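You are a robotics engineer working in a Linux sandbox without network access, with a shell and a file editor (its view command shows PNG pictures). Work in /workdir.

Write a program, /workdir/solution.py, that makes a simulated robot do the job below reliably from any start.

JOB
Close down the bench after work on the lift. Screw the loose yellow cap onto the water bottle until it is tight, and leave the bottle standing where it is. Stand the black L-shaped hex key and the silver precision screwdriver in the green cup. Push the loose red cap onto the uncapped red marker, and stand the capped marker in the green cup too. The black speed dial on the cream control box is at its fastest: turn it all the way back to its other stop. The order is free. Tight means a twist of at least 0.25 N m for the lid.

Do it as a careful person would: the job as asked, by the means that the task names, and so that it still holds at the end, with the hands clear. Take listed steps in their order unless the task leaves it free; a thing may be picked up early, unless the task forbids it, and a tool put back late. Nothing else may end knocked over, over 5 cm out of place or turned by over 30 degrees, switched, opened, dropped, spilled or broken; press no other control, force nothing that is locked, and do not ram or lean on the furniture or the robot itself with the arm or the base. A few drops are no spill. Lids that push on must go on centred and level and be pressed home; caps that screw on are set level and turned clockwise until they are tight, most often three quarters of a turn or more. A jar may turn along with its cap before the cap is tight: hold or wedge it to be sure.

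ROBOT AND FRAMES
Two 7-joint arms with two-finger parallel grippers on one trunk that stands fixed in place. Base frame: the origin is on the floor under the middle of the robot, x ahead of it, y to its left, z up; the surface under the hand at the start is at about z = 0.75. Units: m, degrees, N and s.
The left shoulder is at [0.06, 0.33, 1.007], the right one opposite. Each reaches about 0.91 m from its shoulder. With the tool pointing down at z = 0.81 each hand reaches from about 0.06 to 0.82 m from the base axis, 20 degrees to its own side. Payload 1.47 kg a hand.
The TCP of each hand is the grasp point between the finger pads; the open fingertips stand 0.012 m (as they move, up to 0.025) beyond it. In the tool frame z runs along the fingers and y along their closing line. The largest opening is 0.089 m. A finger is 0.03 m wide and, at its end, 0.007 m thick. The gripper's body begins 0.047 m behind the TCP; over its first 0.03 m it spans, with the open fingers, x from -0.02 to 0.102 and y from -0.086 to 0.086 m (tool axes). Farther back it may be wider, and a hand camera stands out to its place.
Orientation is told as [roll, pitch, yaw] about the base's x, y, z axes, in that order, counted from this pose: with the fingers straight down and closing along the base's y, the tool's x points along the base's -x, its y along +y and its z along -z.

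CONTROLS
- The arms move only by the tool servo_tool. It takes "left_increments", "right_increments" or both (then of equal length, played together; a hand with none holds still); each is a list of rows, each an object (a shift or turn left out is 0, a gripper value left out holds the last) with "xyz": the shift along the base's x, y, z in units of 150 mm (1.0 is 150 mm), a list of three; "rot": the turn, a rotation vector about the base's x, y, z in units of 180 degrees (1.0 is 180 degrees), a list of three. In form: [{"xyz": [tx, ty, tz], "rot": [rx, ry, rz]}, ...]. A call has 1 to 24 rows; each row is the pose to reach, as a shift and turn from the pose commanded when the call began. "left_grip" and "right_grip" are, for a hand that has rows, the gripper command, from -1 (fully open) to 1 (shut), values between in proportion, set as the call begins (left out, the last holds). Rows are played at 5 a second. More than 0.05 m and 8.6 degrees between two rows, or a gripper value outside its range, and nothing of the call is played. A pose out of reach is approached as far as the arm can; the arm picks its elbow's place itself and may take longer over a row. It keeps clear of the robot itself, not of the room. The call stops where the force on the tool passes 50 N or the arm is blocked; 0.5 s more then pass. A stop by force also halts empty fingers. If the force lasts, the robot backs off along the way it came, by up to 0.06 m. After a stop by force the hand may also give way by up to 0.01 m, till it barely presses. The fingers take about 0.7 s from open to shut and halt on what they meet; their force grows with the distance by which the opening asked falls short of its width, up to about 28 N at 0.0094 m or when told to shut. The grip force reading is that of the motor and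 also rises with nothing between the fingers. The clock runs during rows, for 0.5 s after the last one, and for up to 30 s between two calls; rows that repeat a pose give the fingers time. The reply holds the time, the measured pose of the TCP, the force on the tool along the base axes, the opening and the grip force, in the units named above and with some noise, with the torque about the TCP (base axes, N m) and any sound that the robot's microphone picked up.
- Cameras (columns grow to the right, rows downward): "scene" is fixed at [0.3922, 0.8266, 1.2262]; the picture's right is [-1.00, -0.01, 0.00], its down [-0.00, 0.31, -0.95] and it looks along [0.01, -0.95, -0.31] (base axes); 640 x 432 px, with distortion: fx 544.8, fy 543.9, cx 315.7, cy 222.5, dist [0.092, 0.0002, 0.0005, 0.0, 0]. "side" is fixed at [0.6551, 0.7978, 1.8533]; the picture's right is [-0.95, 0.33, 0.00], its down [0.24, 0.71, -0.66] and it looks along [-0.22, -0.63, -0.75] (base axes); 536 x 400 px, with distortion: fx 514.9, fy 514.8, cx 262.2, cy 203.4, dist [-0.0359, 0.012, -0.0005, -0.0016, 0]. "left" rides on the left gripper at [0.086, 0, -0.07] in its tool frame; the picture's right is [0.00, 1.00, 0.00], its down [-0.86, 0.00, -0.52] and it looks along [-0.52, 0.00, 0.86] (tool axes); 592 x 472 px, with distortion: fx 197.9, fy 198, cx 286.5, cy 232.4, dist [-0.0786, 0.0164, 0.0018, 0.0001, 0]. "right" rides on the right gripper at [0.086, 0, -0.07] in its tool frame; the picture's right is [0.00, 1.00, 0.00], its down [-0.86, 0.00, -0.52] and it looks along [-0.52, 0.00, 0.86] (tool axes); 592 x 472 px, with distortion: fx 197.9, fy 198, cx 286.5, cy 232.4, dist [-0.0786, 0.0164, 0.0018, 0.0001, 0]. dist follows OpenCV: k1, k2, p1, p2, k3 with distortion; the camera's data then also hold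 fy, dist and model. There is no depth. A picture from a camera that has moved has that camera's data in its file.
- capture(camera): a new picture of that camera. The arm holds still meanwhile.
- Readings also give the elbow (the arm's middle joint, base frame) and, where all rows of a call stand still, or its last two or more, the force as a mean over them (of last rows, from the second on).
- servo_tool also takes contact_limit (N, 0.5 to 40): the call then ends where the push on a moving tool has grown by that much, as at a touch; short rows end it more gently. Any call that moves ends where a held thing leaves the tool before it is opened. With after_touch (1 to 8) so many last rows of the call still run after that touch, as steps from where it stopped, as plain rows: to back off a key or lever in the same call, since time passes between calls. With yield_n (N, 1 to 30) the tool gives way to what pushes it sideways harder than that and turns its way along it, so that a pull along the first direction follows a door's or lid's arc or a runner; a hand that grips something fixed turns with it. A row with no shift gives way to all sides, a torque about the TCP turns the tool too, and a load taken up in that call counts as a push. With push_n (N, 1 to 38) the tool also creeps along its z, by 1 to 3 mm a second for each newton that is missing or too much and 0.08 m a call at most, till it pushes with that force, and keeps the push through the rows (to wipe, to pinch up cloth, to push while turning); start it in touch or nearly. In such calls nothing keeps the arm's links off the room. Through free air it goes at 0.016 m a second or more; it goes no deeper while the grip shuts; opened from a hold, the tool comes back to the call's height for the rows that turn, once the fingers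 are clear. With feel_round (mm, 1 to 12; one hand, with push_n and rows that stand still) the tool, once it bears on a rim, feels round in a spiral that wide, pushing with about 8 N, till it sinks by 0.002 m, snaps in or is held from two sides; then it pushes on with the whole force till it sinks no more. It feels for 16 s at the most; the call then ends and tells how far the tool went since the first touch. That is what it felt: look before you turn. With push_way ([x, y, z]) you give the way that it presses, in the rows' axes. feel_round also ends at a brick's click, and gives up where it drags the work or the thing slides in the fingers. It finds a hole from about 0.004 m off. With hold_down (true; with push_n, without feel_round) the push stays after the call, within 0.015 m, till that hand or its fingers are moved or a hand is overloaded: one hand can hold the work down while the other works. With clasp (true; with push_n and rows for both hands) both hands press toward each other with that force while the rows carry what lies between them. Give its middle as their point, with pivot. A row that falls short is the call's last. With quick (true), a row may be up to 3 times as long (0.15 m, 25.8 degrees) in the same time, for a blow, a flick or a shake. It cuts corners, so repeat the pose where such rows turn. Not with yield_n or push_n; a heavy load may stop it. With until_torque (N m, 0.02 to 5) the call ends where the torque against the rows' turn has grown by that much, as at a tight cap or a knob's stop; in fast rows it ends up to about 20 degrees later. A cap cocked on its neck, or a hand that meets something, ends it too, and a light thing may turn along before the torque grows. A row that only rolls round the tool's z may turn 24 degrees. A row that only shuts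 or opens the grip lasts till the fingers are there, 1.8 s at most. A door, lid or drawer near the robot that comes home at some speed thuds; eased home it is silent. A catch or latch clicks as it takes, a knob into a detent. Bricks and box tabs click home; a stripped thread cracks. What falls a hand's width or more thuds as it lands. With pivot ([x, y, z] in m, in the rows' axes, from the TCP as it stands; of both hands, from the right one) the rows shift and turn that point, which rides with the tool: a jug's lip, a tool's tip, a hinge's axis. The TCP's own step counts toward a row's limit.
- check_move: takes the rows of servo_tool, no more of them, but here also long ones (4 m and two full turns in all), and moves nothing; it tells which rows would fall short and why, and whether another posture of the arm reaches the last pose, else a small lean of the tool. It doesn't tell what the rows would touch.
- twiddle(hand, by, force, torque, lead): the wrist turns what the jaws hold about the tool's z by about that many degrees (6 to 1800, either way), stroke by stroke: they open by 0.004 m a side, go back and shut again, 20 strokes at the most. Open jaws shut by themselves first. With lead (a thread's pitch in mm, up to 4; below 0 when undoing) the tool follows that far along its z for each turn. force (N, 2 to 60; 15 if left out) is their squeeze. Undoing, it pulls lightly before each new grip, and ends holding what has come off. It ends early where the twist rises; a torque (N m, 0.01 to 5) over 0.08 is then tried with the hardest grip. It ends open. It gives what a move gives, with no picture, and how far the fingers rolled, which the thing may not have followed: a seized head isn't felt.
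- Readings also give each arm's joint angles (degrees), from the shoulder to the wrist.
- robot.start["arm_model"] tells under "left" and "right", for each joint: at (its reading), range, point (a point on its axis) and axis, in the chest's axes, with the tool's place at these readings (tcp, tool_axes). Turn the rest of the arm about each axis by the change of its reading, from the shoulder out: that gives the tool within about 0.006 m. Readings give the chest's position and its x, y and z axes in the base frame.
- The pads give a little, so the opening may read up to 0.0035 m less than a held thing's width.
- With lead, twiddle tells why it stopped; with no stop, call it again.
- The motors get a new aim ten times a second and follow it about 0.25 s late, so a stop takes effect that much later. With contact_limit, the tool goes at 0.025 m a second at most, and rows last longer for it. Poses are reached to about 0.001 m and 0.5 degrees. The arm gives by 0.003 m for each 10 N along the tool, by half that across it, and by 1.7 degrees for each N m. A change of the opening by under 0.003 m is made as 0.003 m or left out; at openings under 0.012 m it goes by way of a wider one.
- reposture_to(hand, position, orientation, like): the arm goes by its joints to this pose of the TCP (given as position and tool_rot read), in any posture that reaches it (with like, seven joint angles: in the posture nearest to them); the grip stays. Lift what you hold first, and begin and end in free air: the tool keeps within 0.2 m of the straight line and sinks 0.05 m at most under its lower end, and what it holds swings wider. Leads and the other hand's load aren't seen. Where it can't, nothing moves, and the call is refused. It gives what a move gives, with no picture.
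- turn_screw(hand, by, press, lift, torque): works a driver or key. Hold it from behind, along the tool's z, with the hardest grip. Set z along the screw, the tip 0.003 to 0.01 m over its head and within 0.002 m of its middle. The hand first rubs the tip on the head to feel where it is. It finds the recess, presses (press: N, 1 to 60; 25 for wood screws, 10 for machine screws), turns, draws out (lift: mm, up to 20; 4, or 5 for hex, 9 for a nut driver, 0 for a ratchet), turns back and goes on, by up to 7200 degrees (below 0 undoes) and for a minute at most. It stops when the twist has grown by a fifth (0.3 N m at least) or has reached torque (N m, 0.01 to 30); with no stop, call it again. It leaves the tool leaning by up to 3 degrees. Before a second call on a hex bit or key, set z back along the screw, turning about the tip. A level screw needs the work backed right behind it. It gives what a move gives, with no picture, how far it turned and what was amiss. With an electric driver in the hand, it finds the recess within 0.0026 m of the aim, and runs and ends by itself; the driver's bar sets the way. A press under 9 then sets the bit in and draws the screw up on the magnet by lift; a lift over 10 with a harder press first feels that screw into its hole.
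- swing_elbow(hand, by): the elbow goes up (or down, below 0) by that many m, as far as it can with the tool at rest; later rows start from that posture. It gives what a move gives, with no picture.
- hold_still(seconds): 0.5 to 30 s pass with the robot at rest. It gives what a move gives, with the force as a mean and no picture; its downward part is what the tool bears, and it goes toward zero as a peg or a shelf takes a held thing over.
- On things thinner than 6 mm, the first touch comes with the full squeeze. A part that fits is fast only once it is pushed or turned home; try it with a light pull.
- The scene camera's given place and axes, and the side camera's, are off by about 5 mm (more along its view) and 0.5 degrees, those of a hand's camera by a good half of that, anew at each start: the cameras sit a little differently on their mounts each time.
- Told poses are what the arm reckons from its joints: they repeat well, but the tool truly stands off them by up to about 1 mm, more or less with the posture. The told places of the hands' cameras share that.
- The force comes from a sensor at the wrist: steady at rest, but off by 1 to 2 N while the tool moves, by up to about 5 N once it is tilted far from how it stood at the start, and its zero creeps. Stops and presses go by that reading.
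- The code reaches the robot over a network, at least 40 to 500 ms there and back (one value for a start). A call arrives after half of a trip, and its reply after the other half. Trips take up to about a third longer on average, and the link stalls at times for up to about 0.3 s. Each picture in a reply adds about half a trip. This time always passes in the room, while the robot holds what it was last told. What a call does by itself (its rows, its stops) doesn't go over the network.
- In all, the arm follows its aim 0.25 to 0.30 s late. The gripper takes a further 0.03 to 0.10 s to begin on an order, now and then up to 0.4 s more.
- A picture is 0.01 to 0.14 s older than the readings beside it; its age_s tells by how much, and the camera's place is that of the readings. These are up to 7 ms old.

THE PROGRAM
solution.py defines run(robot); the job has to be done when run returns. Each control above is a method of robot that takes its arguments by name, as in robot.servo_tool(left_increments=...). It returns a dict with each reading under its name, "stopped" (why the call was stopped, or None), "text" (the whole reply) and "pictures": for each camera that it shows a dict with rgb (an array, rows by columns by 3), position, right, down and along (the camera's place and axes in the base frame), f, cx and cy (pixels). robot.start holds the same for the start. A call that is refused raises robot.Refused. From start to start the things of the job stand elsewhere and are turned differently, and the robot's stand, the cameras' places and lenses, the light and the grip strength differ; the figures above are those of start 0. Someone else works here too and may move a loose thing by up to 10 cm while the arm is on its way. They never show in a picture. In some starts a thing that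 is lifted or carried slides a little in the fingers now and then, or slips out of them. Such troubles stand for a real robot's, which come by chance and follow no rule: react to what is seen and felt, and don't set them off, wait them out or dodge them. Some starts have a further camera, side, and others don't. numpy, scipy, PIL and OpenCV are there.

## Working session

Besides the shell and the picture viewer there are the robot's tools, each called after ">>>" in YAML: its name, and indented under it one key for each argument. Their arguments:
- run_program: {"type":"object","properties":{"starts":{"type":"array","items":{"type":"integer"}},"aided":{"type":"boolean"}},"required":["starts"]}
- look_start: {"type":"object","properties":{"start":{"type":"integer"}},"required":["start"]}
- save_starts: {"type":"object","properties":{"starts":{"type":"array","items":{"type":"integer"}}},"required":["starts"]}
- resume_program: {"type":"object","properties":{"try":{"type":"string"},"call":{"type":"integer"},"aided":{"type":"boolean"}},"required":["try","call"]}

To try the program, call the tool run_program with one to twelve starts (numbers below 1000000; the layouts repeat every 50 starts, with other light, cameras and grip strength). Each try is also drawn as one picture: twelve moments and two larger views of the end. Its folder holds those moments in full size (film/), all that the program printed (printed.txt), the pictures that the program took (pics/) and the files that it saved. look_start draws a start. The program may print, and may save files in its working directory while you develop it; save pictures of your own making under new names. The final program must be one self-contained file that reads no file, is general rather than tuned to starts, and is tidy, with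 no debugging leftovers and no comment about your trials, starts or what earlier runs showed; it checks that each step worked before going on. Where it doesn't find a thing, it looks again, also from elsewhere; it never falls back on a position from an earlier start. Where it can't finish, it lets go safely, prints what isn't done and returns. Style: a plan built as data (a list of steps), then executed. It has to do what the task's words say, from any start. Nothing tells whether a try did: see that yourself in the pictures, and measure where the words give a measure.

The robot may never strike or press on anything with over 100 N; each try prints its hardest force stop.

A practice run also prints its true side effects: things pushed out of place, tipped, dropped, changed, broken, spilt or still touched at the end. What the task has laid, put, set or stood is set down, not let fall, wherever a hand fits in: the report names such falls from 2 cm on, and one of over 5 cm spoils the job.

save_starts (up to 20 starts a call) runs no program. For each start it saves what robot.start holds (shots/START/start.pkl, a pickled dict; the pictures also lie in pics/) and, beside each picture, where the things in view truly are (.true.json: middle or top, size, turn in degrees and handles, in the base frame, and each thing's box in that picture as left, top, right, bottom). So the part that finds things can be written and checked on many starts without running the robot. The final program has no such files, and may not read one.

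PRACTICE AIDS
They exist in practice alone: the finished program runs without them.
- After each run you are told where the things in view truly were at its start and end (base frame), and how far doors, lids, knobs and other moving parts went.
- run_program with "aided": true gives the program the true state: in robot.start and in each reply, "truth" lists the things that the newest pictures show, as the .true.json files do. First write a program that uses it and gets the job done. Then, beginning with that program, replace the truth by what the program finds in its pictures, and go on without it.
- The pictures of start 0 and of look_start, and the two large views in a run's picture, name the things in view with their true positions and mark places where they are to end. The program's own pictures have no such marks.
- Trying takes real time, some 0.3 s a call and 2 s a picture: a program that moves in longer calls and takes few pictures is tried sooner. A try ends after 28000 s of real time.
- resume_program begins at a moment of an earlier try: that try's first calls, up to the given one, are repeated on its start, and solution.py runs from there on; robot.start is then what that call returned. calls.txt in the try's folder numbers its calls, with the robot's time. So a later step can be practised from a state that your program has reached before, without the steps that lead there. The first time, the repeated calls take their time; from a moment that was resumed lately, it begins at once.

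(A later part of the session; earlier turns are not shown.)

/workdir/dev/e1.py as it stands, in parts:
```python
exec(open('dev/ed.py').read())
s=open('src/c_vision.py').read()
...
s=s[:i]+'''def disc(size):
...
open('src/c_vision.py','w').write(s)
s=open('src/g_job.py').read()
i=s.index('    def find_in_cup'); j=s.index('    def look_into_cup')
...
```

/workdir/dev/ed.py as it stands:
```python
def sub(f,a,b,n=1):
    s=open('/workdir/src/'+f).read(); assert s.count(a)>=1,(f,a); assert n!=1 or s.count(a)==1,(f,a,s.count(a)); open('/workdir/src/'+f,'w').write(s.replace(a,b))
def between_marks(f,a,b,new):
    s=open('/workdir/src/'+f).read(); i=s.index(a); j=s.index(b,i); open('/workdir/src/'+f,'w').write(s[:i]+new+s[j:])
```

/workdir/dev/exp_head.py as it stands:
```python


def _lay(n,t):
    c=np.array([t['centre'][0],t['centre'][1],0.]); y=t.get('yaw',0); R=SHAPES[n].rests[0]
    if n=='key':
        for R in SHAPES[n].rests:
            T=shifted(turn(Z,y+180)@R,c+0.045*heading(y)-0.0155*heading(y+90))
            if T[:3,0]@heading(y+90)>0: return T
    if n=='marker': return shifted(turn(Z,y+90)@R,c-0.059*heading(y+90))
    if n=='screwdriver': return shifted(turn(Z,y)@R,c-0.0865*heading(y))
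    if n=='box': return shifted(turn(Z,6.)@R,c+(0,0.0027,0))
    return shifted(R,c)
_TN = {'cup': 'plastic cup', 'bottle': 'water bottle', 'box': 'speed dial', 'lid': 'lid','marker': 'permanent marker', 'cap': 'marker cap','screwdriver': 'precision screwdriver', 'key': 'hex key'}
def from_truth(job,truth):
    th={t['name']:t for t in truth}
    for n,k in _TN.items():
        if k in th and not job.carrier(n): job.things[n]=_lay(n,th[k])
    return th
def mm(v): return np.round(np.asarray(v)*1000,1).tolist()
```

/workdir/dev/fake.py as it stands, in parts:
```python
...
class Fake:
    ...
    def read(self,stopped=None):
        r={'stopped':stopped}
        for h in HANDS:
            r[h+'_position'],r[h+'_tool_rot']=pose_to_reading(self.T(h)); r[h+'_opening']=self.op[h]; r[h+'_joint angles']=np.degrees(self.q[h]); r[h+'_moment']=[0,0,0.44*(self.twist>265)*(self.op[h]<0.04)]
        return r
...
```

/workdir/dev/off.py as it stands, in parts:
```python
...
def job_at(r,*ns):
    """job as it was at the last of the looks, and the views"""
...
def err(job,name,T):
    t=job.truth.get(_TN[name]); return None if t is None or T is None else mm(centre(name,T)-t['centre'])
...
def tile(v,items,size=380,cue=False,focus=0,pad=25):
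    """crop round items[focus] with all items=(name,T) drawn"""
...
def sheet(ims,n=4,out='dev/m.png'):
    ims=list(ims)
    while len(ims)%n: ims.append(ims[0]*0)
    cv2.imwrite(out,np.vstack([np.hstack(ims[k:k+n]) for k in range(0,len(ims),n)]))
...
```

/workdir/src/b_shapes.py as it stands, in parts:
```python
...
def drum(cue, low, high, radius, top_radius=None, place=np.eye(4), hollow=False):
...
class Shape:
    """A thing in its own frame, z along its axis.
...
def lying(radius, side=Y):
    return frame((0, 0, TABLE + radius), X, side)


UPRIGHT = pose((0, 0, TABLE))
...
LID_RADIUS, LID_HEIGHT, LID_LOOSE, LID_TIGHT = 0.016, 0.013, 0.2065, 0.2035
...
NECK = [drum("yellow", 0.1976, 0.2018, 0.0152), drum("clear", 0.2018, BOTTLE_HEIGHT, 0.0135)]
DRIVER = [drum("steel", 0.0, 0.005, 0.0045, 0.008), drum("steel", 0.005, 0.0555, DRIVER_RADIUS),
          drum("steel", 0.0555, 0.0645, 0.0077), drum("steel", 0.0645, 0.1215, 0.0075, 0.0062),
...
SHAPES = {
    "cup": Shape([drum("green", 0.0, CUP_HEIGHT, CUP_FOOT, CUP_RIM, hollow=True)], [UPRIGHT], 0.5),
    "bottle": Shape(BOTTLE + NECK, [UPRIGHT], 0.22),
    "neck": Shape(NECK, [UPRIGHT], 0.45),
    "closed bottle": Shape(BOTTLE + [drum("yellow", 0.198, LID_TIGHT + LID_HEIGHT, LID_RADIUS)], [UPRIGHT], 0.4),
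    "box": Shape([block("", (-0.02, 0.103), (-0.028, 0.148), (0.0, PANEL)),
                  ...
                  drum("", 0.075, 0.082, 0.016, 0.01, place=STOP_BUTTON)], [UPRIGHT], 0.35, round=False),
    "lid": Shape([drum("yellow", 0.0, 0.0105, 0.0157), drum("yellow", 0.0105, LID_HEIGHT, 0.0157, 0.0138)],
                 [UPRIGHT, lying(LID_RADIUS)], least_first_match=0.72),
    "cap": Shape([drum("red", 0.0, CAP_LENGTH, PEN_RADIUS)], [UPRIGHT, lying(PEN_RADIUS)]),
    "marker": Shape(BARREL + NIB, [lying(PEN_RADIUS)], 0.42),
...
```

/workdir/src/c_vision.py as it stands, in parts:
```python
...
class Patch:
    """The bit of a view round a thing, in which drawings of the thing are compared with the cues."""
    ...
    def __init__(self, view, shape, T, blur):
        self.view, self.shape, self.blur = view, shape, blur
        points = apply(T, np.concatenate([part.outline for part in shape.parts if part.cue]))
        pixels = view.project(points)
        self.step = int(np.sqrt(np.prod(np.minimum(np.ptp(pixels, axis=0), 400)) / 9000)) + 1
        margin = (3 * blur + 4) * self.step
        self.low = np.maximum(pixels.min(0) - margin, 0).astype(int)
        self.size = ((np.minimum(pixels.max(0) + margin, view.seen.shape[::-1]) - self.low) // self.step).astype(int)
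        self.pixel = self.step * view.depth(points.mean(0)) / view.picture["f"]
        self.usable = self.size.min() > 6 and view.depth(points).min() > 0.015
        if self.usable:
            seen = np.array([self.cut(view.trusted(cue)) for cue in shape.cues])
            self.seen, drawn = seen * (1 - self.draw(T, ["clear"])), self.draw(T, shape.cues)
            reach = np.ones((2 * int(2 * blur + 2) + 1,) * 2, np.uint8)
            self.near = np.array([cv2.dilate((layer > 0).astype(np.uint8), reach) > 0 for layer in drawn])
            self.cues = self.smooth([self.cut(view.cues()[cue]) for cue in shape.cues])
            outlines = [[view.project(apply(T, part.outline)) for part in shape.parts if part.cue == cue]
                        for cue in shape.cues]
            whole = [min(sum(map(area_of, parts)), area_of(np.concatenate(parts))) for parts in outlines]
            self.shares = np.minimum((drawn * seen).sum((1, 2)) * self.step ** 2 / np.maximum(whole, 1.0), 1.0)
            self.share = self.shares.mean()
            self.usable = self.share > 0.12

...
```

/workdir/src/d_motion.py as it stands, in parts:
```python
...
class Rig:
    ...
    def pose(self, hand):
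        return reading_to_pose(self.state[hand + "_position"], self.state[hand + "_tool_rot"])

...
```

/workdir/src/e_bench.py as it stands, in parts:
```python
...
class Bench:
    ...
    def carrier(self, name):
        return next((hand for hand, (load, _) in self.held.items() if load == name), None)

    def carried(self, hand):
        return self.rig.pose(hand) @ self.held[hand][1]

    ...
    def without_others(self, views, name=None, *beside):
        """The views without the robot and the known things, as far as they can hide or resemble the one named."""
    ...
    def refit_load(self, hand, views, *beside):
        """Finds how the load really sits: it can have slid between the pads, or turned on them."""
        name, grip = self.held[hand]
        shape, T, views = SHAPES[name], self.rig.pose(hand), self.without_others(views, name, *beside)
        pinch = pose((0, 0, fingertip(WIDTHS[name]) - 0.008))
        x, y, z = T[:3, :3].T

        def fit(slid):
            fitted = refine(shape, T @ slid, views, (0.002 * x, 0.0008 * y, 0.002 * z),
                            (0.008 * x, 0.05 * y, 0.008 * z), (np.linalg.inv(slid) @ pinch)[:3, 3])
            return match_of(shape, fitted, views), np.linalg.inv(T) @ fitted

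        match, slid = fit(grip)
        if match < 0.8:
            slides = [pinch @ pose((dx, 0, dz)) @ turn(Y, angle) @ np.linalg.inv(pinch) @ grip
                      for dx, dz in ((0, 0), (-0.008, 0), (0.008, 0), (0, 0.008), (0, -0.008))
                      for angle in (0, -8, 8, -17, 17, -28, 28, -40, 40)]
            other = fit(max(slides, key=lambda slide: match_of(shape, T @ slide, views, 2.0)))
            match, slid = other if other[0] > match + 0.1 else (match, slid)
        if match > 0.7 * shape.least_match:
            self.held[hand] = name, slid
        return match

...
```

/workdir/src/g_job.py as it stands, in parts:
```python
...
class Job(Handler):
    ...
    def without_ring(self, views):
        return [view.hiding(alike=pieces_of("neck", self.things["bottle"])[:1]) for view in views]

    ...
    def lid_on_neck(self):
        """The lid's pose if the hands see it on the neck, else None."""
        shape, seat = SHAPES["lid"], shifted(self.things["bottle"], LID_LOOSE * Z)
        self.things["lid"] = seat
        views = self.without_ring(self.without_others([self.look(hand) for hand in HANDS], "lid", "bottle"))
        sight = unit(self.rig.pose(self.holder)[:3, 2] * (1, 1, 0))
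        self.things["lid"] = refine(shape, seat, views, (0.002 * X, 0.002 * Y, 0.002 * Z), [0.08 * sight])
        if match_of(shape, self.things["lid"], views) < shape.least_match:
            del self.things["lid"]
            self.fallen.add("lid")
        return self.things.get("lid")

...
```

```bash
cd /workdir && ls runs | tr '\n' ' ' | cut -c1-1500; du -sh runs; df -h /workdir | tail -1; cat > dev/t5.py <<'E'
exec(open('dev/off.py').read())
ims=[]
for ns in ((122,123),(125,126),(133,134)):
    job,vs=job_at('031_start54',*ns)
    T=job.carried('left'); 
    for v in job.without_ring(job.without_others(vs,'lid','bottle')):
        ims+= [tile(v,[('lid',T)],300),tile(v,[('lid',T)],300,True)]
sheet(ims,4)
E
python dev/t5.py; sed -n 100,150p src/c_vision.py
```

```text
003_start0 004_start0 005_start0 006_start0 007_start0 008_start0 009_start0 010_start0 011_start0 012_start0 013_start0 014_start1 014_start2 014_start3 014_start4 015_start10 015_start11 015_start12 015_start5 015_start6 015_start7 015_start8 015_start9 016_start0 017_start0 017_start1 018_start0 018_start2 019_start2 020_start2 020_start3 020_start4 020_start5 021_start2 022_start2 022_start5 022_start6 022_start7 022_start8 022_start9 023_start9 024_start9 025_start2 026_start1 026_start11 026_start13 026_start6 026_start7 026_start8 027_start10 027_start12 027_start14 027_start15 027_start16 027_start17 027_start18 027_start19 027_start20 027_start21 028_start0 029_start22 029_start23 029_start24 029_start25 029_start26 029_start27 029_start28 029_start29 030_start13 030_start15 030_start19 030_start21 030_start23 030_start24 030_start28 030_start9 031_start21 031_start50 031_start52 031_start53 031_start54 031_start55 031_start56 031_start57 
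6.5G	runs
/dev/vda        252G  9.0G   73G  12% /
    def __init__(self, picture, camera, wood=WOOD, other_arm=()):
        self.picture, self.camera, self.inverse = picture, camera, np.linalg.inv(camera)
        self.rgb = picture["rgb"].astype(np.float32)
        self.unique, self.seen, self.backed = np.ones((3,) + self.rgb.shape[:2], np.uint8)
        self.wood, self.other_arm, self.maps = wood, other_arm, None

    def project(self, points):
        return through_lens(self.picture, points @ self.inverse[:3, :3].T + self.inverse[:3, 3])

    def depth(self, points):
        return (points - self.camera[:3, 3]) @ self.camera[:3, 2]

    def cover(self, pieces):
        mask = np.zeros_like(self.seen)
        for piece in pieces:
            if self.depth(piece).max() > 0.01:
                paint(mask, self.project(piece), 1)
        return mask

    def hiding(self, alike=(), before=(), behind=()):
        """A copy of this view that allows for pieces like the thing sought, before it or behind it.

        A colour counts even where it may be hidden, but its absence does not; what is behind spoils only grey cues.
        """
        view = copy.copy(self)
        alike, before, behind = (1 - cv2.dilate(self.cover(pieces), np.ones((5, 5), np.uint8))
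                                 for pieces in (alike, before, behind))
        view.unique, view.seen, view.backed = self.unique & alike, self.seen & alike & before, self.backed & behind
        return view

    def back_with(self, top):
        """Notes where the bench top, a convex outline, is the background: grey things stand out only there."""
        picture, (rows, columns) = self.picture, self.seen.shape
        pixels = np.stack(np.meshgrid(np.arange(2.0, columns, 4), np.arange(2.0, rows, 4)), -1)
        lens = np.array([[picture["f"], 0, picture["cx"]], [0, picture.get("fy", picture["f"]), picture["cy"]], Z])
        rays = cv2.undistortPoints(pixels.reshape(-1, 1, 2), lens, np.array(picture.get("dist", np.zeros(5)), float))
        rays = np.pad(rays[:, 0], ((0, 0), (0, 1)), constant_values=1.0) @ self.camera[:3, :3].T
        spots = self.camera[:3, 3] + rays * ((TABLE - self.camera[2, 3]) / np.minimum(rays[:, 2:], -1e-6))
        inside = np.maximum(inset(top, spots), -0.1).reshape(pixels.shape[:2])
        self.backed = (cv2.resize(inside, (columns, rows)) > 0.001).astype(np.uint8)

    def trusted(self, cue):
        if cue in GREY_CUES:
            return (self.seen & self.backed).astype(np.float32)
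        return (self.seen | self.unique & (self.cues()[cue] > 0.6) if cue else self.seen).astype(np.float32)

    def at_points(self, cue, points):
        """The cue, or with None the colour, where a grid of points is seen, and how far it is trusted there."""
        pixels = self.project(points).astype(np.float32)
        trusted = cv2.remap(self.trusted(cue), pixels, None, cv2.INTER_LINEAR) * (self.depth(points) > 0.02)
        return cv2.remap(self.cues()[cue] if cue else self.rgb, pixels, None, cv2.INTER_LINEAR), trusted
```

View /workdir/dev/m.png

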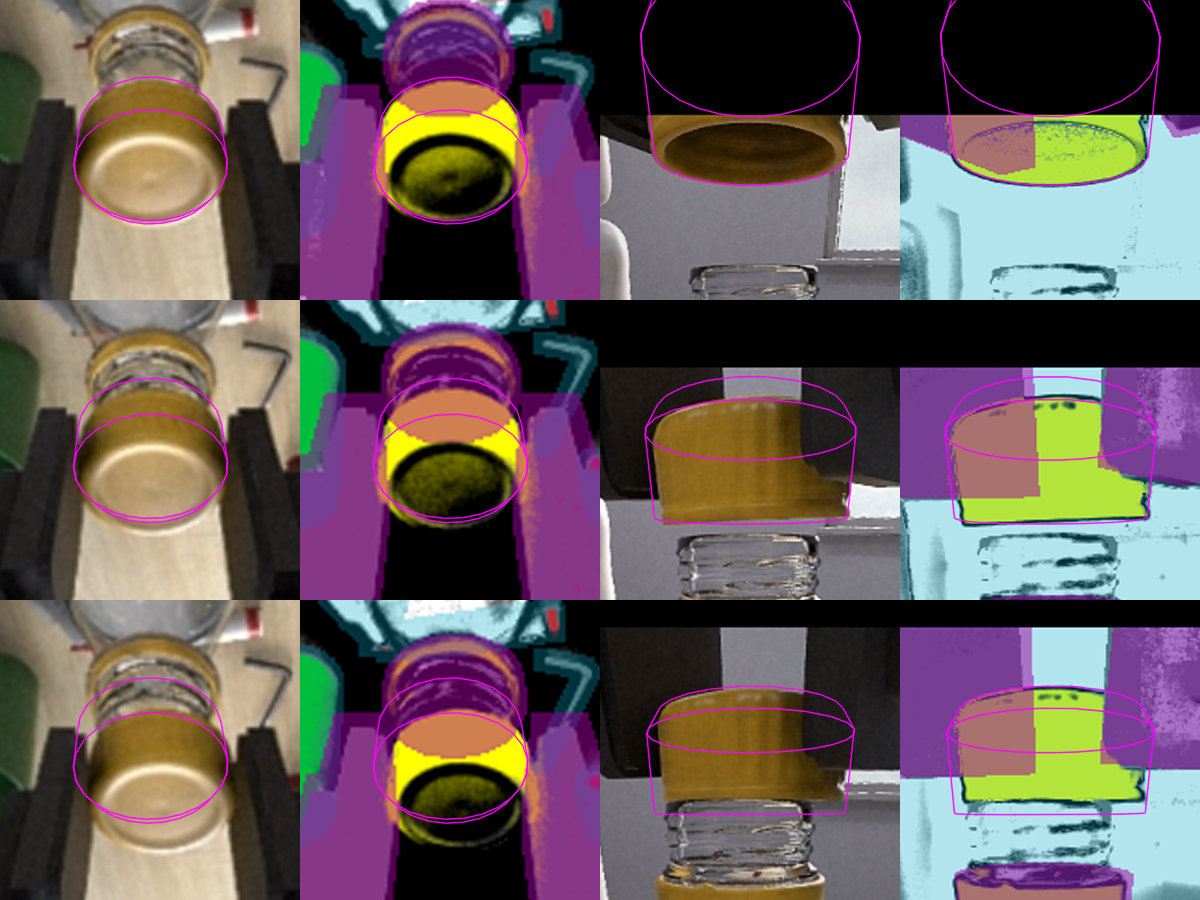

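```bash
cd /workdir && cat > dev/lide.py <<'E'
"""chain the lid fits of recorded runs again, with variants"""
exec(open('dev/off.py').read())
import re
runs=[d[5:] for d in sorted(glob.glob('runs/02[79]_*')+glob.glob('runs/03*'))]
runs=runs[int(sys.argv[1])::2]
base=SHAPES['lid']
def shape(r): return Shape(base.parts+[drum('clear',LID_HEIGHT-0.0005,LID_HEIGHT,r)],base.rests)
V={'A':base,'B':shape(0.0138),'C':shape(0.0165)}
_init=Patch.__init__; _draw=Patch.draw
def draw(s,T,cues):
    if cues==['clear'] and OCC: return _draw(s,T,s.shape.cues+['clear'])[-1:]
    return _draw(s,T,cues)
Patch.draw=draw
out={}
for r in runs:
    L=open('runs/'+r+'/log.txt').read().split('\n'); ns=[]
    for l in L:
        if 'load lid' in l: ns.append(int(l[:3]))
        if ns and ('lid on neck' in l or 'TROUBLE' in l): break
    if not ns: continue
    try: data=[job_at(r,n-1,n) for n in ns[:5]]
    except Exception as e: print(r,e); continue
    line=r
    for key,OCC,own in (('A',0,1),('B',1,1),('C',1,1),('C',0,1),('C',1,0)):
        SHAPES['lid']=V[key]; hand=data[0][0].carrier('lid'); held=data[0][0].held[hand]; first=held; es=[]
        for job,vs in data:
            keep=job.held[hand]; job.held[hand]=held
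            m=job.refit_load(hand,job.without_ring(vs if own else vs[1:]),'bottle'); held=job.held[hand]; T=job.carried(hand); job.held[hand]=keep
            e=np.array(err(job,'lid',T)); tt=job.truth['lid'].get('tilt',0)
            es.append((np.hypot(*e[:2]),e[2],abs(np.degrees(np.arccos(min(1,T[2,2])))-tt),m))
        es=np.array(es); out.setdefault((key,OCC,own),[]).append(es)
        line+=' | %.1f %.1f %2.0f %.2f'%(es[:,0].max(),abs(es[:,1]).max(),es[:,2].max(),es[:,3].min())
    print(line,flush=True)
for k,v in out.items():
    v=np.concatenate(v); print(k,np.sqrt((v**2).mean(0)).round(2))
E
(python dev/lide.py 0 > dev/f1.txt 2>&1 &  python dev/lide.py 1 > dev/f2.txt 2>&1; wait); cat dev/f1.txt dev/f2.txt
```

```text
027_start10 | 2.5 0.7  1 0.93 | 2.3 0.8  1 0.87 | 1.7 0.8  1 0.89 | 2.5 0.9  3 0.73 | 1.2 0.9  1 0.83
027_start14 | 1.3 0.7  3 0.67 | 1.7 0.9  3 0.81 | 3.2 1.0  4 0.88 | 2.5 1.0  3 0.79 | 3.8 1.4  5 0.87
027_start16 | 4.8 8.1 37 0.56 | 2.8 1.9  2 0.78 | 3.0 1.8  3 0.78 | 2.6 1.8  3 0.75 | 2.2 1.4  3 0.75
027_start18 | 2.2 0.4  3 0.91 | 2.2 0.4  3 0.87 | 1.7 0.4  2 0.76 | 4.8 6.9 26 0.85 | 1.7 0.3  2 0.87
027_start20 | 1.3 0.4  4 0.92 | 1.3 0.6  4 0.85 | 2.2 0.7  3 0.63 | 2.9 6.8 22 0.85 | 1.7 0.3  4 0.90
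029_start22 | 1.0 0.7  3 0.92 | 1.6 0.8  3 0.86 | 2.4 0.8  1 0.78 | 2.3 0.9  1 0.81 | 2.6 1.0  1 0.89
029_start24 | 0.9 0.6  3 0.89 | 0.9 0.5  3 0.89 | 0.9 0.5  3 0.88 | 1.1 0.5  3 0.86 | 1.3 0.6  3 0.92
029_start26 | 1.8 0.5  2 0.86 | 1.8 0.4  2 0.84 | 1.0 0.5  1 0.83 | 0.9 0.4  1 0.82 | 0.7 0.1  1 0.86
029_start28 | 1.8 0.4  1 0.89 | 1.9 0.4  1 0.84 | 1.1 0.6  1 0.66 | 1.7 0.4  0 0.65 | 1.2 0.5  1 0.93
030_start13 | 1.1 0.4  3 0.88 | 1.6 0.3  4 0.87 | 3.3 0.6  4 0.82 | 4.1 6.7  4 0.76 | 1.4 0.5  3 0.91
030_start19 | 1.6 1.5  3 0.91 | 1.4 1.7  3 0.90 | 0.9 1.6  1 0.93 | 0.8 1.8  2 0.94 | 0.4 1.8  2 0.91
030_start23 | 1.7 0.3  1 0.85 | 1.3 0.4  1 0.88 | 1.6 0.6  1 0.87 | 1.7 1.0  1 0.86 | 1.5 0.7  1 0.86
030_start28 | 2.0 0.9  1 0.91 | 1.7 0.8  1 0.85 | 3.1 6.4 24 0.83 | 3.9 7.8 30 0.85 | 2.0 0.7  1 0.83
031_start21 | 0.9 0.3  1 0.73 | 1.1 0.5  1 0.86 | 1.0 0.6  0 0.83 | 1.0 0.6  0 0.84 | 1.0 0.6  0 0.89
031_start52 | 0.5 0.5  1 0.63 | 1.3 0.1  2 0.81 | 1.3 0.2  1 0.69 | 1.4 0.6  3 0.81 | 1.4 0.2  1 0.89
031_start54 | 8.3 2.1  5 0.56 | 1.3 1.0  2 0.88 | 1.1 0.9  1 0.87 | 1.1 0.7  1 0.86 | 1.3 0.7  2 0.85
031_start56 | 1.2 0.6  2 0.89 | 1.2 0.7  2 0.86 | 1.7 0.5  2 0.77 | 1.4 0.3  1 0.79 | 1.5 0.5  2 0.63
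('A', 0, 1) [2.34 1.27 5.21 0.84]
('B', 1, 1) [1.3  0.6  1.58 0.89]
('C', 1, 1) [1.51 1.04 3.54 0.86]
('C', 0, 1) [1.68 2.32 7.4  0.87]
('C', 1, 0) [1.44 0.61 1.45 0.9 ]
027_start12 | 1.4 0.6  1 0.90 | 0.4 0.7  0 0.89 | 0.9 0.7  0 0.85 | 0.6 0.6  1 0.84 | 0.9 0.7  1 0.91
027_start15 | 0.9 1.2  1 0.80 | 1.1 0.4  1 0.94 | 1.4 0.3  1 0.93 | 1.5 0.3  1 0.93 | 1.2 0.8  1 0.96
027_start17 | 1.6 1.4  2 0.94 | 1.1 1.3  2 0.89 | 1.0 1.0  2 0.84 | 1.0 0.9  3 0.82 | 1.8 0.9  2 0.85
027_start19 | 1.7 1.0  2 0.93 | 1.6 1.0  2 0.88 | 1.5 1.1  2 0.72 | 1.5 1.0  1 0.71 | 1.5 1.1  2 0.90
027_start21 | 1.0 1.1  1 0.74 | 1.3 0.8  1 0.86 | 1.3 0.9  1 0.83 | 1.3 0.9  1 0.83 | 1.6 0.9  1 0.88
029_start23 | 3.2 1.7  4 0.88 | 2.6 1.8  4 0.89 | 4.3 2.3 16 0.80 | 4.9 3.1 16 0.76 | 3.3 2.5  2 0.79
029_start25 | 1.4 0.6  1 0.82 | 1.1 0.7  1 0.87 | 1.5 0.7  1 0.86 | 1.5 0.5  1 0.87 | 1.1 0.8  1 0.75
029_start27 | 0.9 1.1  2 0.91 | 0.8 0.9  3 0.86 | 1.2 0.6  2 0.80 | 0.7 1.0  3 0.82 | 0.9 0.7  3 0.90
029_start29 | 1.4 0.4  3 0.92 | 1.6 0.4  3 0.88 | 0.8 0.7  3 0.75 | 2.8 7.5 29 0.86 | 1.6 0.3  2 0.91
030_start15 | 0.8 0.3  1 0.92 | 0.9 0.3  1 0.77 | 1.4 0.4  1 0.56 | 1.5 0.5  1 0.54 | 1.5 0.4  1 0.94
030_start24 | 0.7 0.3  2 0.91 | 1.0 0.2  2 0.91 | 2.3 0.6  2 0.82 | 0.9 0.4  2 0.87 | 2.3 0.5  2 0.90
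030_start9 | 2.0 0.7  1 0.87 | 0.7 0.6  1 0.84 | 0.8 0.7  0 0.72 | 0.6 0.7  0 0.74 | 4.8 1.1  4 0.76
031_start50 | 2.4 0.6  1 0.90 | 2.6 0.6  1 0.86 | 2.4 0.4  1 0.68 | 5.2 8.6 27 0.83 | 1.9 0.5  1 0.75
031_start53 | 3.7 4.2 26 0.61 | 1.2 0.4  2 0.87 | 1.8 0.7  3 0.81 | 2.0 0.6  2 0.80 | 0.9 0.4  2 0.90
031_start55 | 1.5 1.0  1 0.81 | 1.2 0.9  1 0.80 | 5.7 8.2 27 0.73 | 1.7 0.7  1 0.78 | 1.2 0.9  1 0.69
031_start57 | 1.6 1.6  3 0.83 | 1.1 1.9  2 0.84 | 2.4 1.5 14 0.80 | 1.6 1.7  2 0.68 | 1.5 1.9  2 0.73
('A', 0, 1) [1.52 1.07 5.56 0.87]
('B', 1, 1) [1.1  0.67 1.39 0.89]
('C', 1, 1) [1.68 1.38 5.29 0.85]
('C', 0, 1) [1.76 1.79 6.14 0.86]
('C', 1, 0) [1.6  0.71 1.27 0.89]
```

```bash
cd /workdir && for r in runs/02[79]_* runs/03*; do grep -A3 "close_in .* lid" $r/log.txt | grep "refit lid" | sed 's/.*err //; s/.*None.*/NONE/' | tr '\n' ' '; grep -h "lid on neck" $r/log.txt | sed 's/.*err /N/; s/.*None.*/NONE/' | tr '\n' ' '; echo; done | sed 's/tilt //g; s/, /,/g; s/\.0\([],]\)/\1/g' | cut -c1-170
```

```text
[-0.4,-1.1,0.5] 0/0 [-0.2,-0.9,0.5] 0/0 N[1.1,-0.3,0.2] 1/0 
[-0,0.4,0.5] 0/0 [0.2,0.9,0.5] 0/0 N[0.8,-0.1,-0.1] 0/0 
[0.1,-1.6,0.5] 0/0 [0.1,-1.6,0.5] 0/0 N[-1,-0.6,-0.5] 1/0 
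[0.4,1,0.5] 0/0 [0,0.8,0.5] 0/0 [1.1,-0.3,0.5] 0/0 [0.9,-0,0.5] 0/0 NONE N[-0.2,0.7,-0.2] 0/0 
[-0.3,1.4,0.5] 0/0 [-0.4,1.3,0.5] 0/0 N[-1,-1.2,-0.7] 0/1 
[-0.1,0.3,0.5] 0/0 [-0.2,0.3,0.5] 0/0 N[2,0.3,2.7] 2/0 N[0.6,-0.8,2.4] 1/0 
[-0.9,2.1,0.5] 0/0 [-0.7,1.9,0.5] 0/0 N[-0.1,1.3,-0.2] 0/0 
[0.4,-0.1,0.5] 0/0 [0.6,-0,0.5] 0/0 N[-0,0.2,0.8] 0/0 
[0.3,0.1,0.5] 0/0 [0,0.2,0.5] 0/0 N[-0.6,-0,-0] 1/0 
[0.5,2,0.5] 0/0 [0.2,1.6,0.5] 0/0 N[-0.6,0.5,-0.1] 1/0 
[0.3,0.5,0.5] 0/0 [0.2,0.4,0.5] 0/0 [-0.8,-0.8,2.3] 0/180 [-0.5,-0.6,2.3] 0/180 [0.4,0.6,-0] dyaw 0.3 [0.2,0.8,-0] dyaw -0.3 [-0.2,-0.2,0.5] 0/0 [-0.1,-0,0.5] 0/0 NONE N[
[0.2,0.4,0.5] 0/0 [0.4,0.5,0.5] 0/0 N[0.7,0.9,0.4] 0/1 
[0.1,0.5,0.5] 0/0 [-0.2,0.5,0.5] 0/0 [0.4,0.2,0.5] 0/0 [-0.5,-0.6,0.5] 0/0 [-0.2,-0.7,0.5] 0/0 [-0.5,-0.4,0.5] 0/0 [-0.6,-0.4,0.5] 0/0 N[-0.2,-0.4,0.2] 0/0 
[-0.3,-0.3,0.5] 0/0 [0.1,-0.5,0.5] 0/0 N[-0.4,0.2,0.6] 0/1 
[0.3,0.3,0.5] 0/0 [0.3,0.3,0.5] 0/0 N[0.5,-0.2,0.1] 0/0 
[-0.7,0.7,0.5] 0/0 [-1,0.5,0.5] 0/0 N[-0.7,0.5,0.3] 0/0 
[0.6,-0.6,0.5] 0/0 [0.5,-1.3,0.5] 0/0 [0.9,-0.4,0.5] 0/0 [0.7,-0.3,0.5] 0/0 N[0.1,-2.3,-0.2] 1/0 
[0,0.3,0.5] 0/0 [0,0.5,0.5] 0/0 N[-0.3,0,0] 0/0 
[0.1,-1.2,0.5] 0/0 [-0.2,-2,0.5] 0/0 N[0.4,-0,0.2] 0/1 
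[0.6,1,0.5] 0/0 [0.2,1,0.5] 0/0 [0.2,-0.8,2.3] 0/180 [0.2,-0.2,2.3] 0/180 [0.2,1.9,0] dyaw -178.4 [0.3,0.7,0] dyaw -179.4 [0.1,0.9,0.5] 0/0 [-0.2,0.7,0.5] 0/0 N[0.3,-2.4,
[0.4,-0,0.5] 0/0 [0.2,-0,0.5] 0/0 N[0.7,0.9,1.1] 0/0 
[0.4,1.6,0.5] 0/0 [0.2,1.7,0.5] 0/0 [-6.5,2.7,-9.5] 0/90 [0,0.6,-0] dyaw -2.6 NONE 
[0.5,0.3,0.5] 0/0 [0.5,0.3,0.5] 0/0 N[-0,0.2,0.4] 0/0 
[-0,0.6,0.5] 0/0 [-0.1,0.5,0.5] 0/0 [-0.2,1.1,0] dyaw 179.0 [-0,1.1,0] dyaw 179.3 [-0.5,-0.7,0.5] 0/0 [-0.3,-1,0.5] 0/0 N[0.1,0.7,-0.1] 0/0 
[0.5,-0.7,0.5] 0/0 [0.3,-1.3,0.5] 0/0 N[1,-1.4,-0.3] 2/0 
[-0.4,0.3,0.5] 0/0 [-0.3,0.3,0.5] 0/0 N[-0.1,0.1,0.4] 0/0 
[0.3,1.5,0.5] 0/0 [0.1,1.6,0.5] 0/0 N[0.3,1.1,0.1] 1/0 
[-0.2,0.9,0.5] 0/0 [0.1,0.1,0.5] 0/0 N[0.1,0.4,0.4] 0/0 
[0.1,0.2,0.5] 0/0 [0.2,0.4,0.5] 0/0 N[-1,-0.2,-0.1] 1/0 
[-0.1,0.1,0.5] 0/0 [-0.1,0.5,0.5] 0/0 [0.9,0.9,0.5] 0/0 [0.3,0.6,0.5] 0/0 N[-0.3,0.4,0.1] 0/1 
[0.3,0.5,0.5] 0/0 [-0.1,0.6,0.5] 0/0 [-0.2,-0.8,2.3] 0/180 [-0.2,-0.4,2.3] 0/180 [0.3,-0.8,0] dyaw 0.3 [0.7,0.3,0] dyaw 0.0 [-0.5,-0.8,0.5] 0/0 [-0.3,-0.6,0.5] 0/0 [0.8,-
[-0.6,0,0.5] 0/0 [-0.3,0.5,0.5] 0/0 N[-0.6,0.8,-0] 0/0 
[-0.6,0.1,0.5] 0/0 [-1,0.5,0.5] 0/0 N[0.3,-0.7,0] 0/0 
[0.2,0.7,0.5] 0/0 [0,0.9,0.5] 0/0 N[0.6,0.3,-1.5] 0/0 
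```

```bash
cd /workdir && python - <<'E'
exec(open('dev/ed.py').read())
sub('c_vision.py','''self.seen, drawn = seen * (1 - self.draw(T, ["clear"])), self.draw(T, shape.cues)''','''self.seen, drawn = seen * (1 - self.draw(T, shape.cues + ["clear"])[-1]), self.draw(T, shape.cues)''')
sub('b_shapes.py','''    "lid": Shape([drum("yellow", 0.0, 0.0105, 0.0157), drum("yellow", 0.0105, LID_HEIGHT, 0.0157, 0.0138)],
                 [UPRIGHT, lying(LID_RADIUS)], least_first_match=0.72),
''','''    "lid": Shape(LID, [UPRIGHT, lying(LID_RADIUS)], least_first_match=0.72),
    "lid in hand": Shape(LID + [drum("clear", LID_HEIGHT - 0.0005, LID_HEIGHT, 0.0138)], []),
''')
sub('b_shapes.py','''DRIVER = [''','''LID = [drum("yellow", 0.0, 0.0105, 0.0157), drum("yellow", 0.0105, LID_HEIGHT, 0.0157, 0.0138)]
DRIVER = [''')
sub('e_bench.py','''        shape, T, views = SHAPES[name], self.rig.pose(hand), self.without_others(views, name, *beside)
''','''        shape, plain = (SHAPES["lid in hand"], 0.65) if name == "lid" else (SHAPES[name], 0.8)
        T, views = self.rig.pose(hand), self.without_others(views, name, *beside)
''')
sub('e_bench.py','''        if match < 0.8:''','''        if match < plain:''')
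sub('g_job.py','''shape, seat = SHAPES["lid"], shifted''','''shape, seat = SHAPES["lid in hand"], shifted''')
E
dev/L 031_start54 "^162" 45 | cut -c1-170;  grep -n "stopped in" runs/031_start56/log.txt | cut -c1-220
```

```text
162  323  load lid match 0.64 at [490,-66,962] err [0.7,-0.6,-3] tilt 5/24 grip [5.3,-0.6,31.8] [-0.39,0.04,-0.92]
162  323  sits True [-1.1,-4,205.6] tilt 4.7
166  326  lid on neck at [489,-59,963] err [-0.1,5.3,-0.5] tilt 0/30
166  326  sits True [-1.8,2.4,207] tilt 0.2
166  326  grip_lid left
171  339  . l 1 rows {left_grip: 1.0} -> [489.3,-61.7,986.1] op 33.6 F [-1.3,-1.6,1] M [0.03,0.12,-0.01] 
172  345  . l 20 rows {push_n: 6,until_torque: 0.2} -> [491.5,-59.5,985.9] op 33.6 F [-0.8,2.3,6.5] M [0.1,0.11,0.01] 
173  351  . l 20 rows {push_n: 6,until_torque: 0.2} -> [490.5,-62.2,985.3] op 33.6 F [-1.2,-1.4,7.1] M [-0.03,0.1,0.01] 
173  351  turned False 320 twist 0.01
177  354  lid on neck at [491,-61,964] err [-1.5,3.3,-0.4] tilt 1/28
177  354  grip_lid left
183  370  . l 1 rows {left_grip: 1.0} -> [490.9,-61.2,986] op 31.1 F [0.5,-0.7,0.2] M [0.07,0.11,-0.01] 
184  376  . l 20 rows {push_n: 6,until_torque: 0.2} -> [490.2,-60.7,985.7] op 31.1 F [-2.1,0.7,6] M [0.21,0.14,0.01] 
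185  381  . l 20 rows {push_n: 6,until_torque: 0.2} -> [491.2,-60.8,985.2] op 31.1 F [0.4,1.5,5.9] M [-0.02,0.08,-0.02] 
185  381  turned False 639 twist -0.01
189  384  lid on neck at [491,-60,963] err [-1.6,1.1,-1.4] tilt 13/28
189  384  grip_lid left
195  400  . l 1 rows {left_grip: 1.0} -> [491.3,-60.7,986.5] op 33.6 F [2.8,0.7,1.3] M [0.07,-0.01,-0.01] 
196  405  . l 20 rows {push_n: 6,until_torque: 0.2} -> [489,-62.7,985.9] op 33.6 F [-2,1.3,6.7] M [0.09,0.22,0.02] 
197  411  . l 20 rows {push_n: 6,until_torque: 0.2} -> [491.6,-60.5,985.8] op 33.6 F [1.4,2.3,6.4] M [0.1,0.01,0] 
197  411  turned False 960 twist 0.01
197  411  lift_lid left
198  414  . l 14 rows {cl: 3.0} -> [491,-60.8,988.9] op 33.6 F [1.2,1,0.8] M [0.07,0.08,0] ST10 the force  []
203  417  lid on neck at [492,-59,964] err [-0.2,0.5,0] tilt 15/26
203  417  grip_lid left
209  433  . l 1 rows {left_grip: 1.0} -> [492.3,-61.6,992] op 19.6 F [1.6,1.1,7.8] M [0.05,0.03,-0.02] 
209  433  TROUBLE the fingers missed the lid on the bottle
209  433 recover
212  435  lid on neck None (true [0.504,-0.053,0.954])
214  439 close_bottle
214  439  survey
216  445  . l 15 rows {left_grip: -1.0} -> [416.8,299,1042.2] op 88.9 F [0.7,-0.1,0.4] M [0.01,0.1,-0.01] None thud []
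216  445  TROUBLE the left hand did not get through: it fell short
216  445 recover
216  445 close_bottle
216  445  survey
229  466  take lid
229  466  find_mouth lid
234  477  refit lid at [486,25,756] err [0.7,-0.4,0.5] tilt 0/0
234  477  hollowness 0.02
234  477  mouth True lid [0,0,1] {name: lid,centre: [0.485,0.025,0.756],size: [0.032,0.032,0.013],yaw: -62,tilt: 0,foot_top_z: [0.75,0.763]}
237  485  close_in left lid
238  485  refit lid at [486,23,756] err [0.8,-1.6,0.5] tilt 0/0
241  489  refit lid at [486,23,756] err [0.6,-2.1,0.5] tilt 0/0
244  494  . l 1 rows {left_grip: 1.0} -> [483.9,15.3,783.3] op 31.1 F [0.8,0,0.5] M [0.01,0.11,-0.05] 
25: 48   111     . r 13 rows {'contact_limit': 3.0} -> [566.6, -304.4, 987.2] op 31.6 F [0.2, -0.8, 0.6] M [-0.05, -0.1, -0.03] stopped in row 12 (right hand): the forc  []
34: 61   137    . r 20 rows {'push_n': 6.0, 'until_torque': 0.2} -> [567.7, -302.3, 983.2] op 31.3 F [0.1, -0.8, 0.4] M [0.11, -0.06, -0.33] stopped in row 14 (right hand): the torq  []
51:103   211      . l 3 rows {'contact_limit': 3.0} -> [487.5, 387.0, 775.2] op 5.9 F [-0.4, 0.1, 0.3] M [-0.01, -0.05, 0.0] stopped in row 2 (left hand): the force   []
61:129   271    . l 14 rows {'contact_limit': 2.0} -> [475.8, -105.9, 856.6] op 5.7 F [0.7, -1.4, -0.6] M [0.19, 0.12, -0.1] stopped in row 12 (left hand): the force  []
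75:164   345    . r 15 rows {'contact_limit': 2.0} -> [474.0, -108.2, 871.6] op 15.9 F [-0.5, -0.7, 0.3] M [0.11, -0.02, -0.07] stopped in row 8 (right hand): the force  []
106:218   445     . r 1 rows {'right_grip': 0.14} -> [424.3, 64.9, 868.3] op 37.5 F [0.4, -1.6, 0.3] M [0.19, 0.07, 0.14] stopped in row 1 (left hand): the force   []
111:233   482    . l 15 rows {'contact_limit': 2.0} -> [499.3, -113.6, 890.8] op 18.1 F [-0.2, 0.2, 0.5] M [-0.02, -0.01, 0.01] stopped in row 13 (left hand): the force  []
```

```bash
cd /workdir && W=220 dev/L 031_start56 "push_cap" 22; grep -h -A8 "push_cap" runs/03*/log.txt | grep "push_n" | sed 's/.*push_n.: \([0-9.]*\).*op/\1/' | cut -c1-100
```

```text
212  431  push_cap right left
212  431  gap 35.0
213  436  gap 1.2
214  438  . l 10 rows {push_n: 22,push_way: [-0.52,-0.72,-0.47]} -> [480,122.6,885.5] op 18.1 F [14.1,13.8,5.3] M [0.08,0.24,-0.35] 
215  441  . l 10 rows {push_n: 32,push_way: [-0.52,-0.72,-0.47]} -> [473.5,112.8,877.2] op 18.1 F [17.1,20.5,8] M [0.23,0.18,-0.33] None snap []
217  441  load marker match 0.70 at [433,61,839] err [0.3,0.8,2.2] tilt 60/60 grip [-38.7,-0.2,17.8] [1,0.01,0.04]
217  441  load cap match 0.95 at [460,97,864] err [-0.7,2.1,-0.6] tilt 61/58 grip [-2.7,-0.3,47.1] [0.11,0.01,-0.99]
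217  441  cap in marker frame [-1,-0.8,87.8] [0.033,0.004,0.999]
217  441  gap -1.2
217  441  keep_capped_marker right left
218  445  . r 1 rows {right_grip: 0.14} -> [424.3,64.9,868.3] op 37.5 F [0.4,-1.6,0.3] M [0.19,0.07,0.14] ST1 the force  []
219  446 stand_in_cup capped marker
219  446  aim_over_cup left
229  469  load capped marker match 0.64 at [492,-116,1000] err [-0.7,0.6,1] tilt 5/4 grip [-8.1,0.3,135.6] [0.07,0,-1]
229  469  refit cup at [474,-107,800] err [-0.3,-0.2,0] tilt 0/0
233  482  . l 15 rows {cl: 2.0} -> [499.3,-113.6,890.8] op 18.1 F [-0.2,0.2,0.5] M [-0.02,-0.01,0.01] ST13 the force  []
236  487  check_in_cup capped marker left
242  498  refit cup at [474,-107,800] err [-0,-0.2,0] tilt 0/0
242  498  in cup capped marker sure 0.80 at [487,-115,812] err [-0.3,1.4,-0.9] tilt 1/0
242  498  in cup screwdriver sure 0.77 at [470,-91,840] err [-0.9,0.2,2.6] tilt 2/90
242  498  in cup key sure 0.41 at [465,-101,799] err [0.4,-4.2,-0.1] tilt 16/70
242  498 withdraw
22.0 19.2 F [-4.3, 18.2, 9.6] M [0.24, -0.09, 0.14] None snap []
22.0 18.0 F [-12.6, 14.6, 5.5] M [-0.16, -0.08, -0.18] None snap []
22.0 17.8 F [-13.7, 9.9, 9.5] M [0.1, 0.21, -0.15] None  []
32.0 17.8 F [-21.2, 16.6, 14.0] M [-0.04, -0.05, -0.13] None snap []
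22.0 18.0 F [-17.6, 10.9, 7.7] M [-0.01, 0.01, 0.1] None snap []
22.0 20.1 F [-5.9, 15.6, 11.9] M [0.06, 0.12, -0.1] None snap []
22.0 20.1 F [-5.9, 17.5, 7.4] M [-0.18, 0.02, -0.41] None snap []
22.0 17.5 F [-3.7, 16.5, 10.7] M [0.19, 0.06, -0.11] None snap []
22.0 18.0 F [5.5, 18.3, 5.6] M [0.0, 0.15, -0.46] None snap []
22.0 18.0 F [-4.6, 14.7, 13.6] M [-0.02, 0.22, -0.29] None snap []
8.0ped in row 1 (left hand): it sank an  []
22.0 18.0 F [-6.1, 15.0, 6.5] M [-0.19, -0.09, 0.0] None snap []
22.0 19.5 F [-8.0, 16.1, 12.1] M [-0.05, 0.06, -0.01] None snap []
22.0 19.6 F [3.9, 14.8, 11.8] M [0.13, 0.29, -0.36] None snap []
22.0 20.0 F [-8.5, 14.7, 7.7] M [0.08, 0.03, -0.05] None snap []
22.0 18.1 F [14.1, 13.8, 5.3] M [0.08, 0.24, -0.35] None  []
32.0 18.1 F [17.1, 20.5, 8.0] M [0.23, 0.18, -0.33] None snap []
22.0 19.9 F [-4.3, 16.4, 10.4] M [-0.06, 0.02, -0.08] None snap []
```

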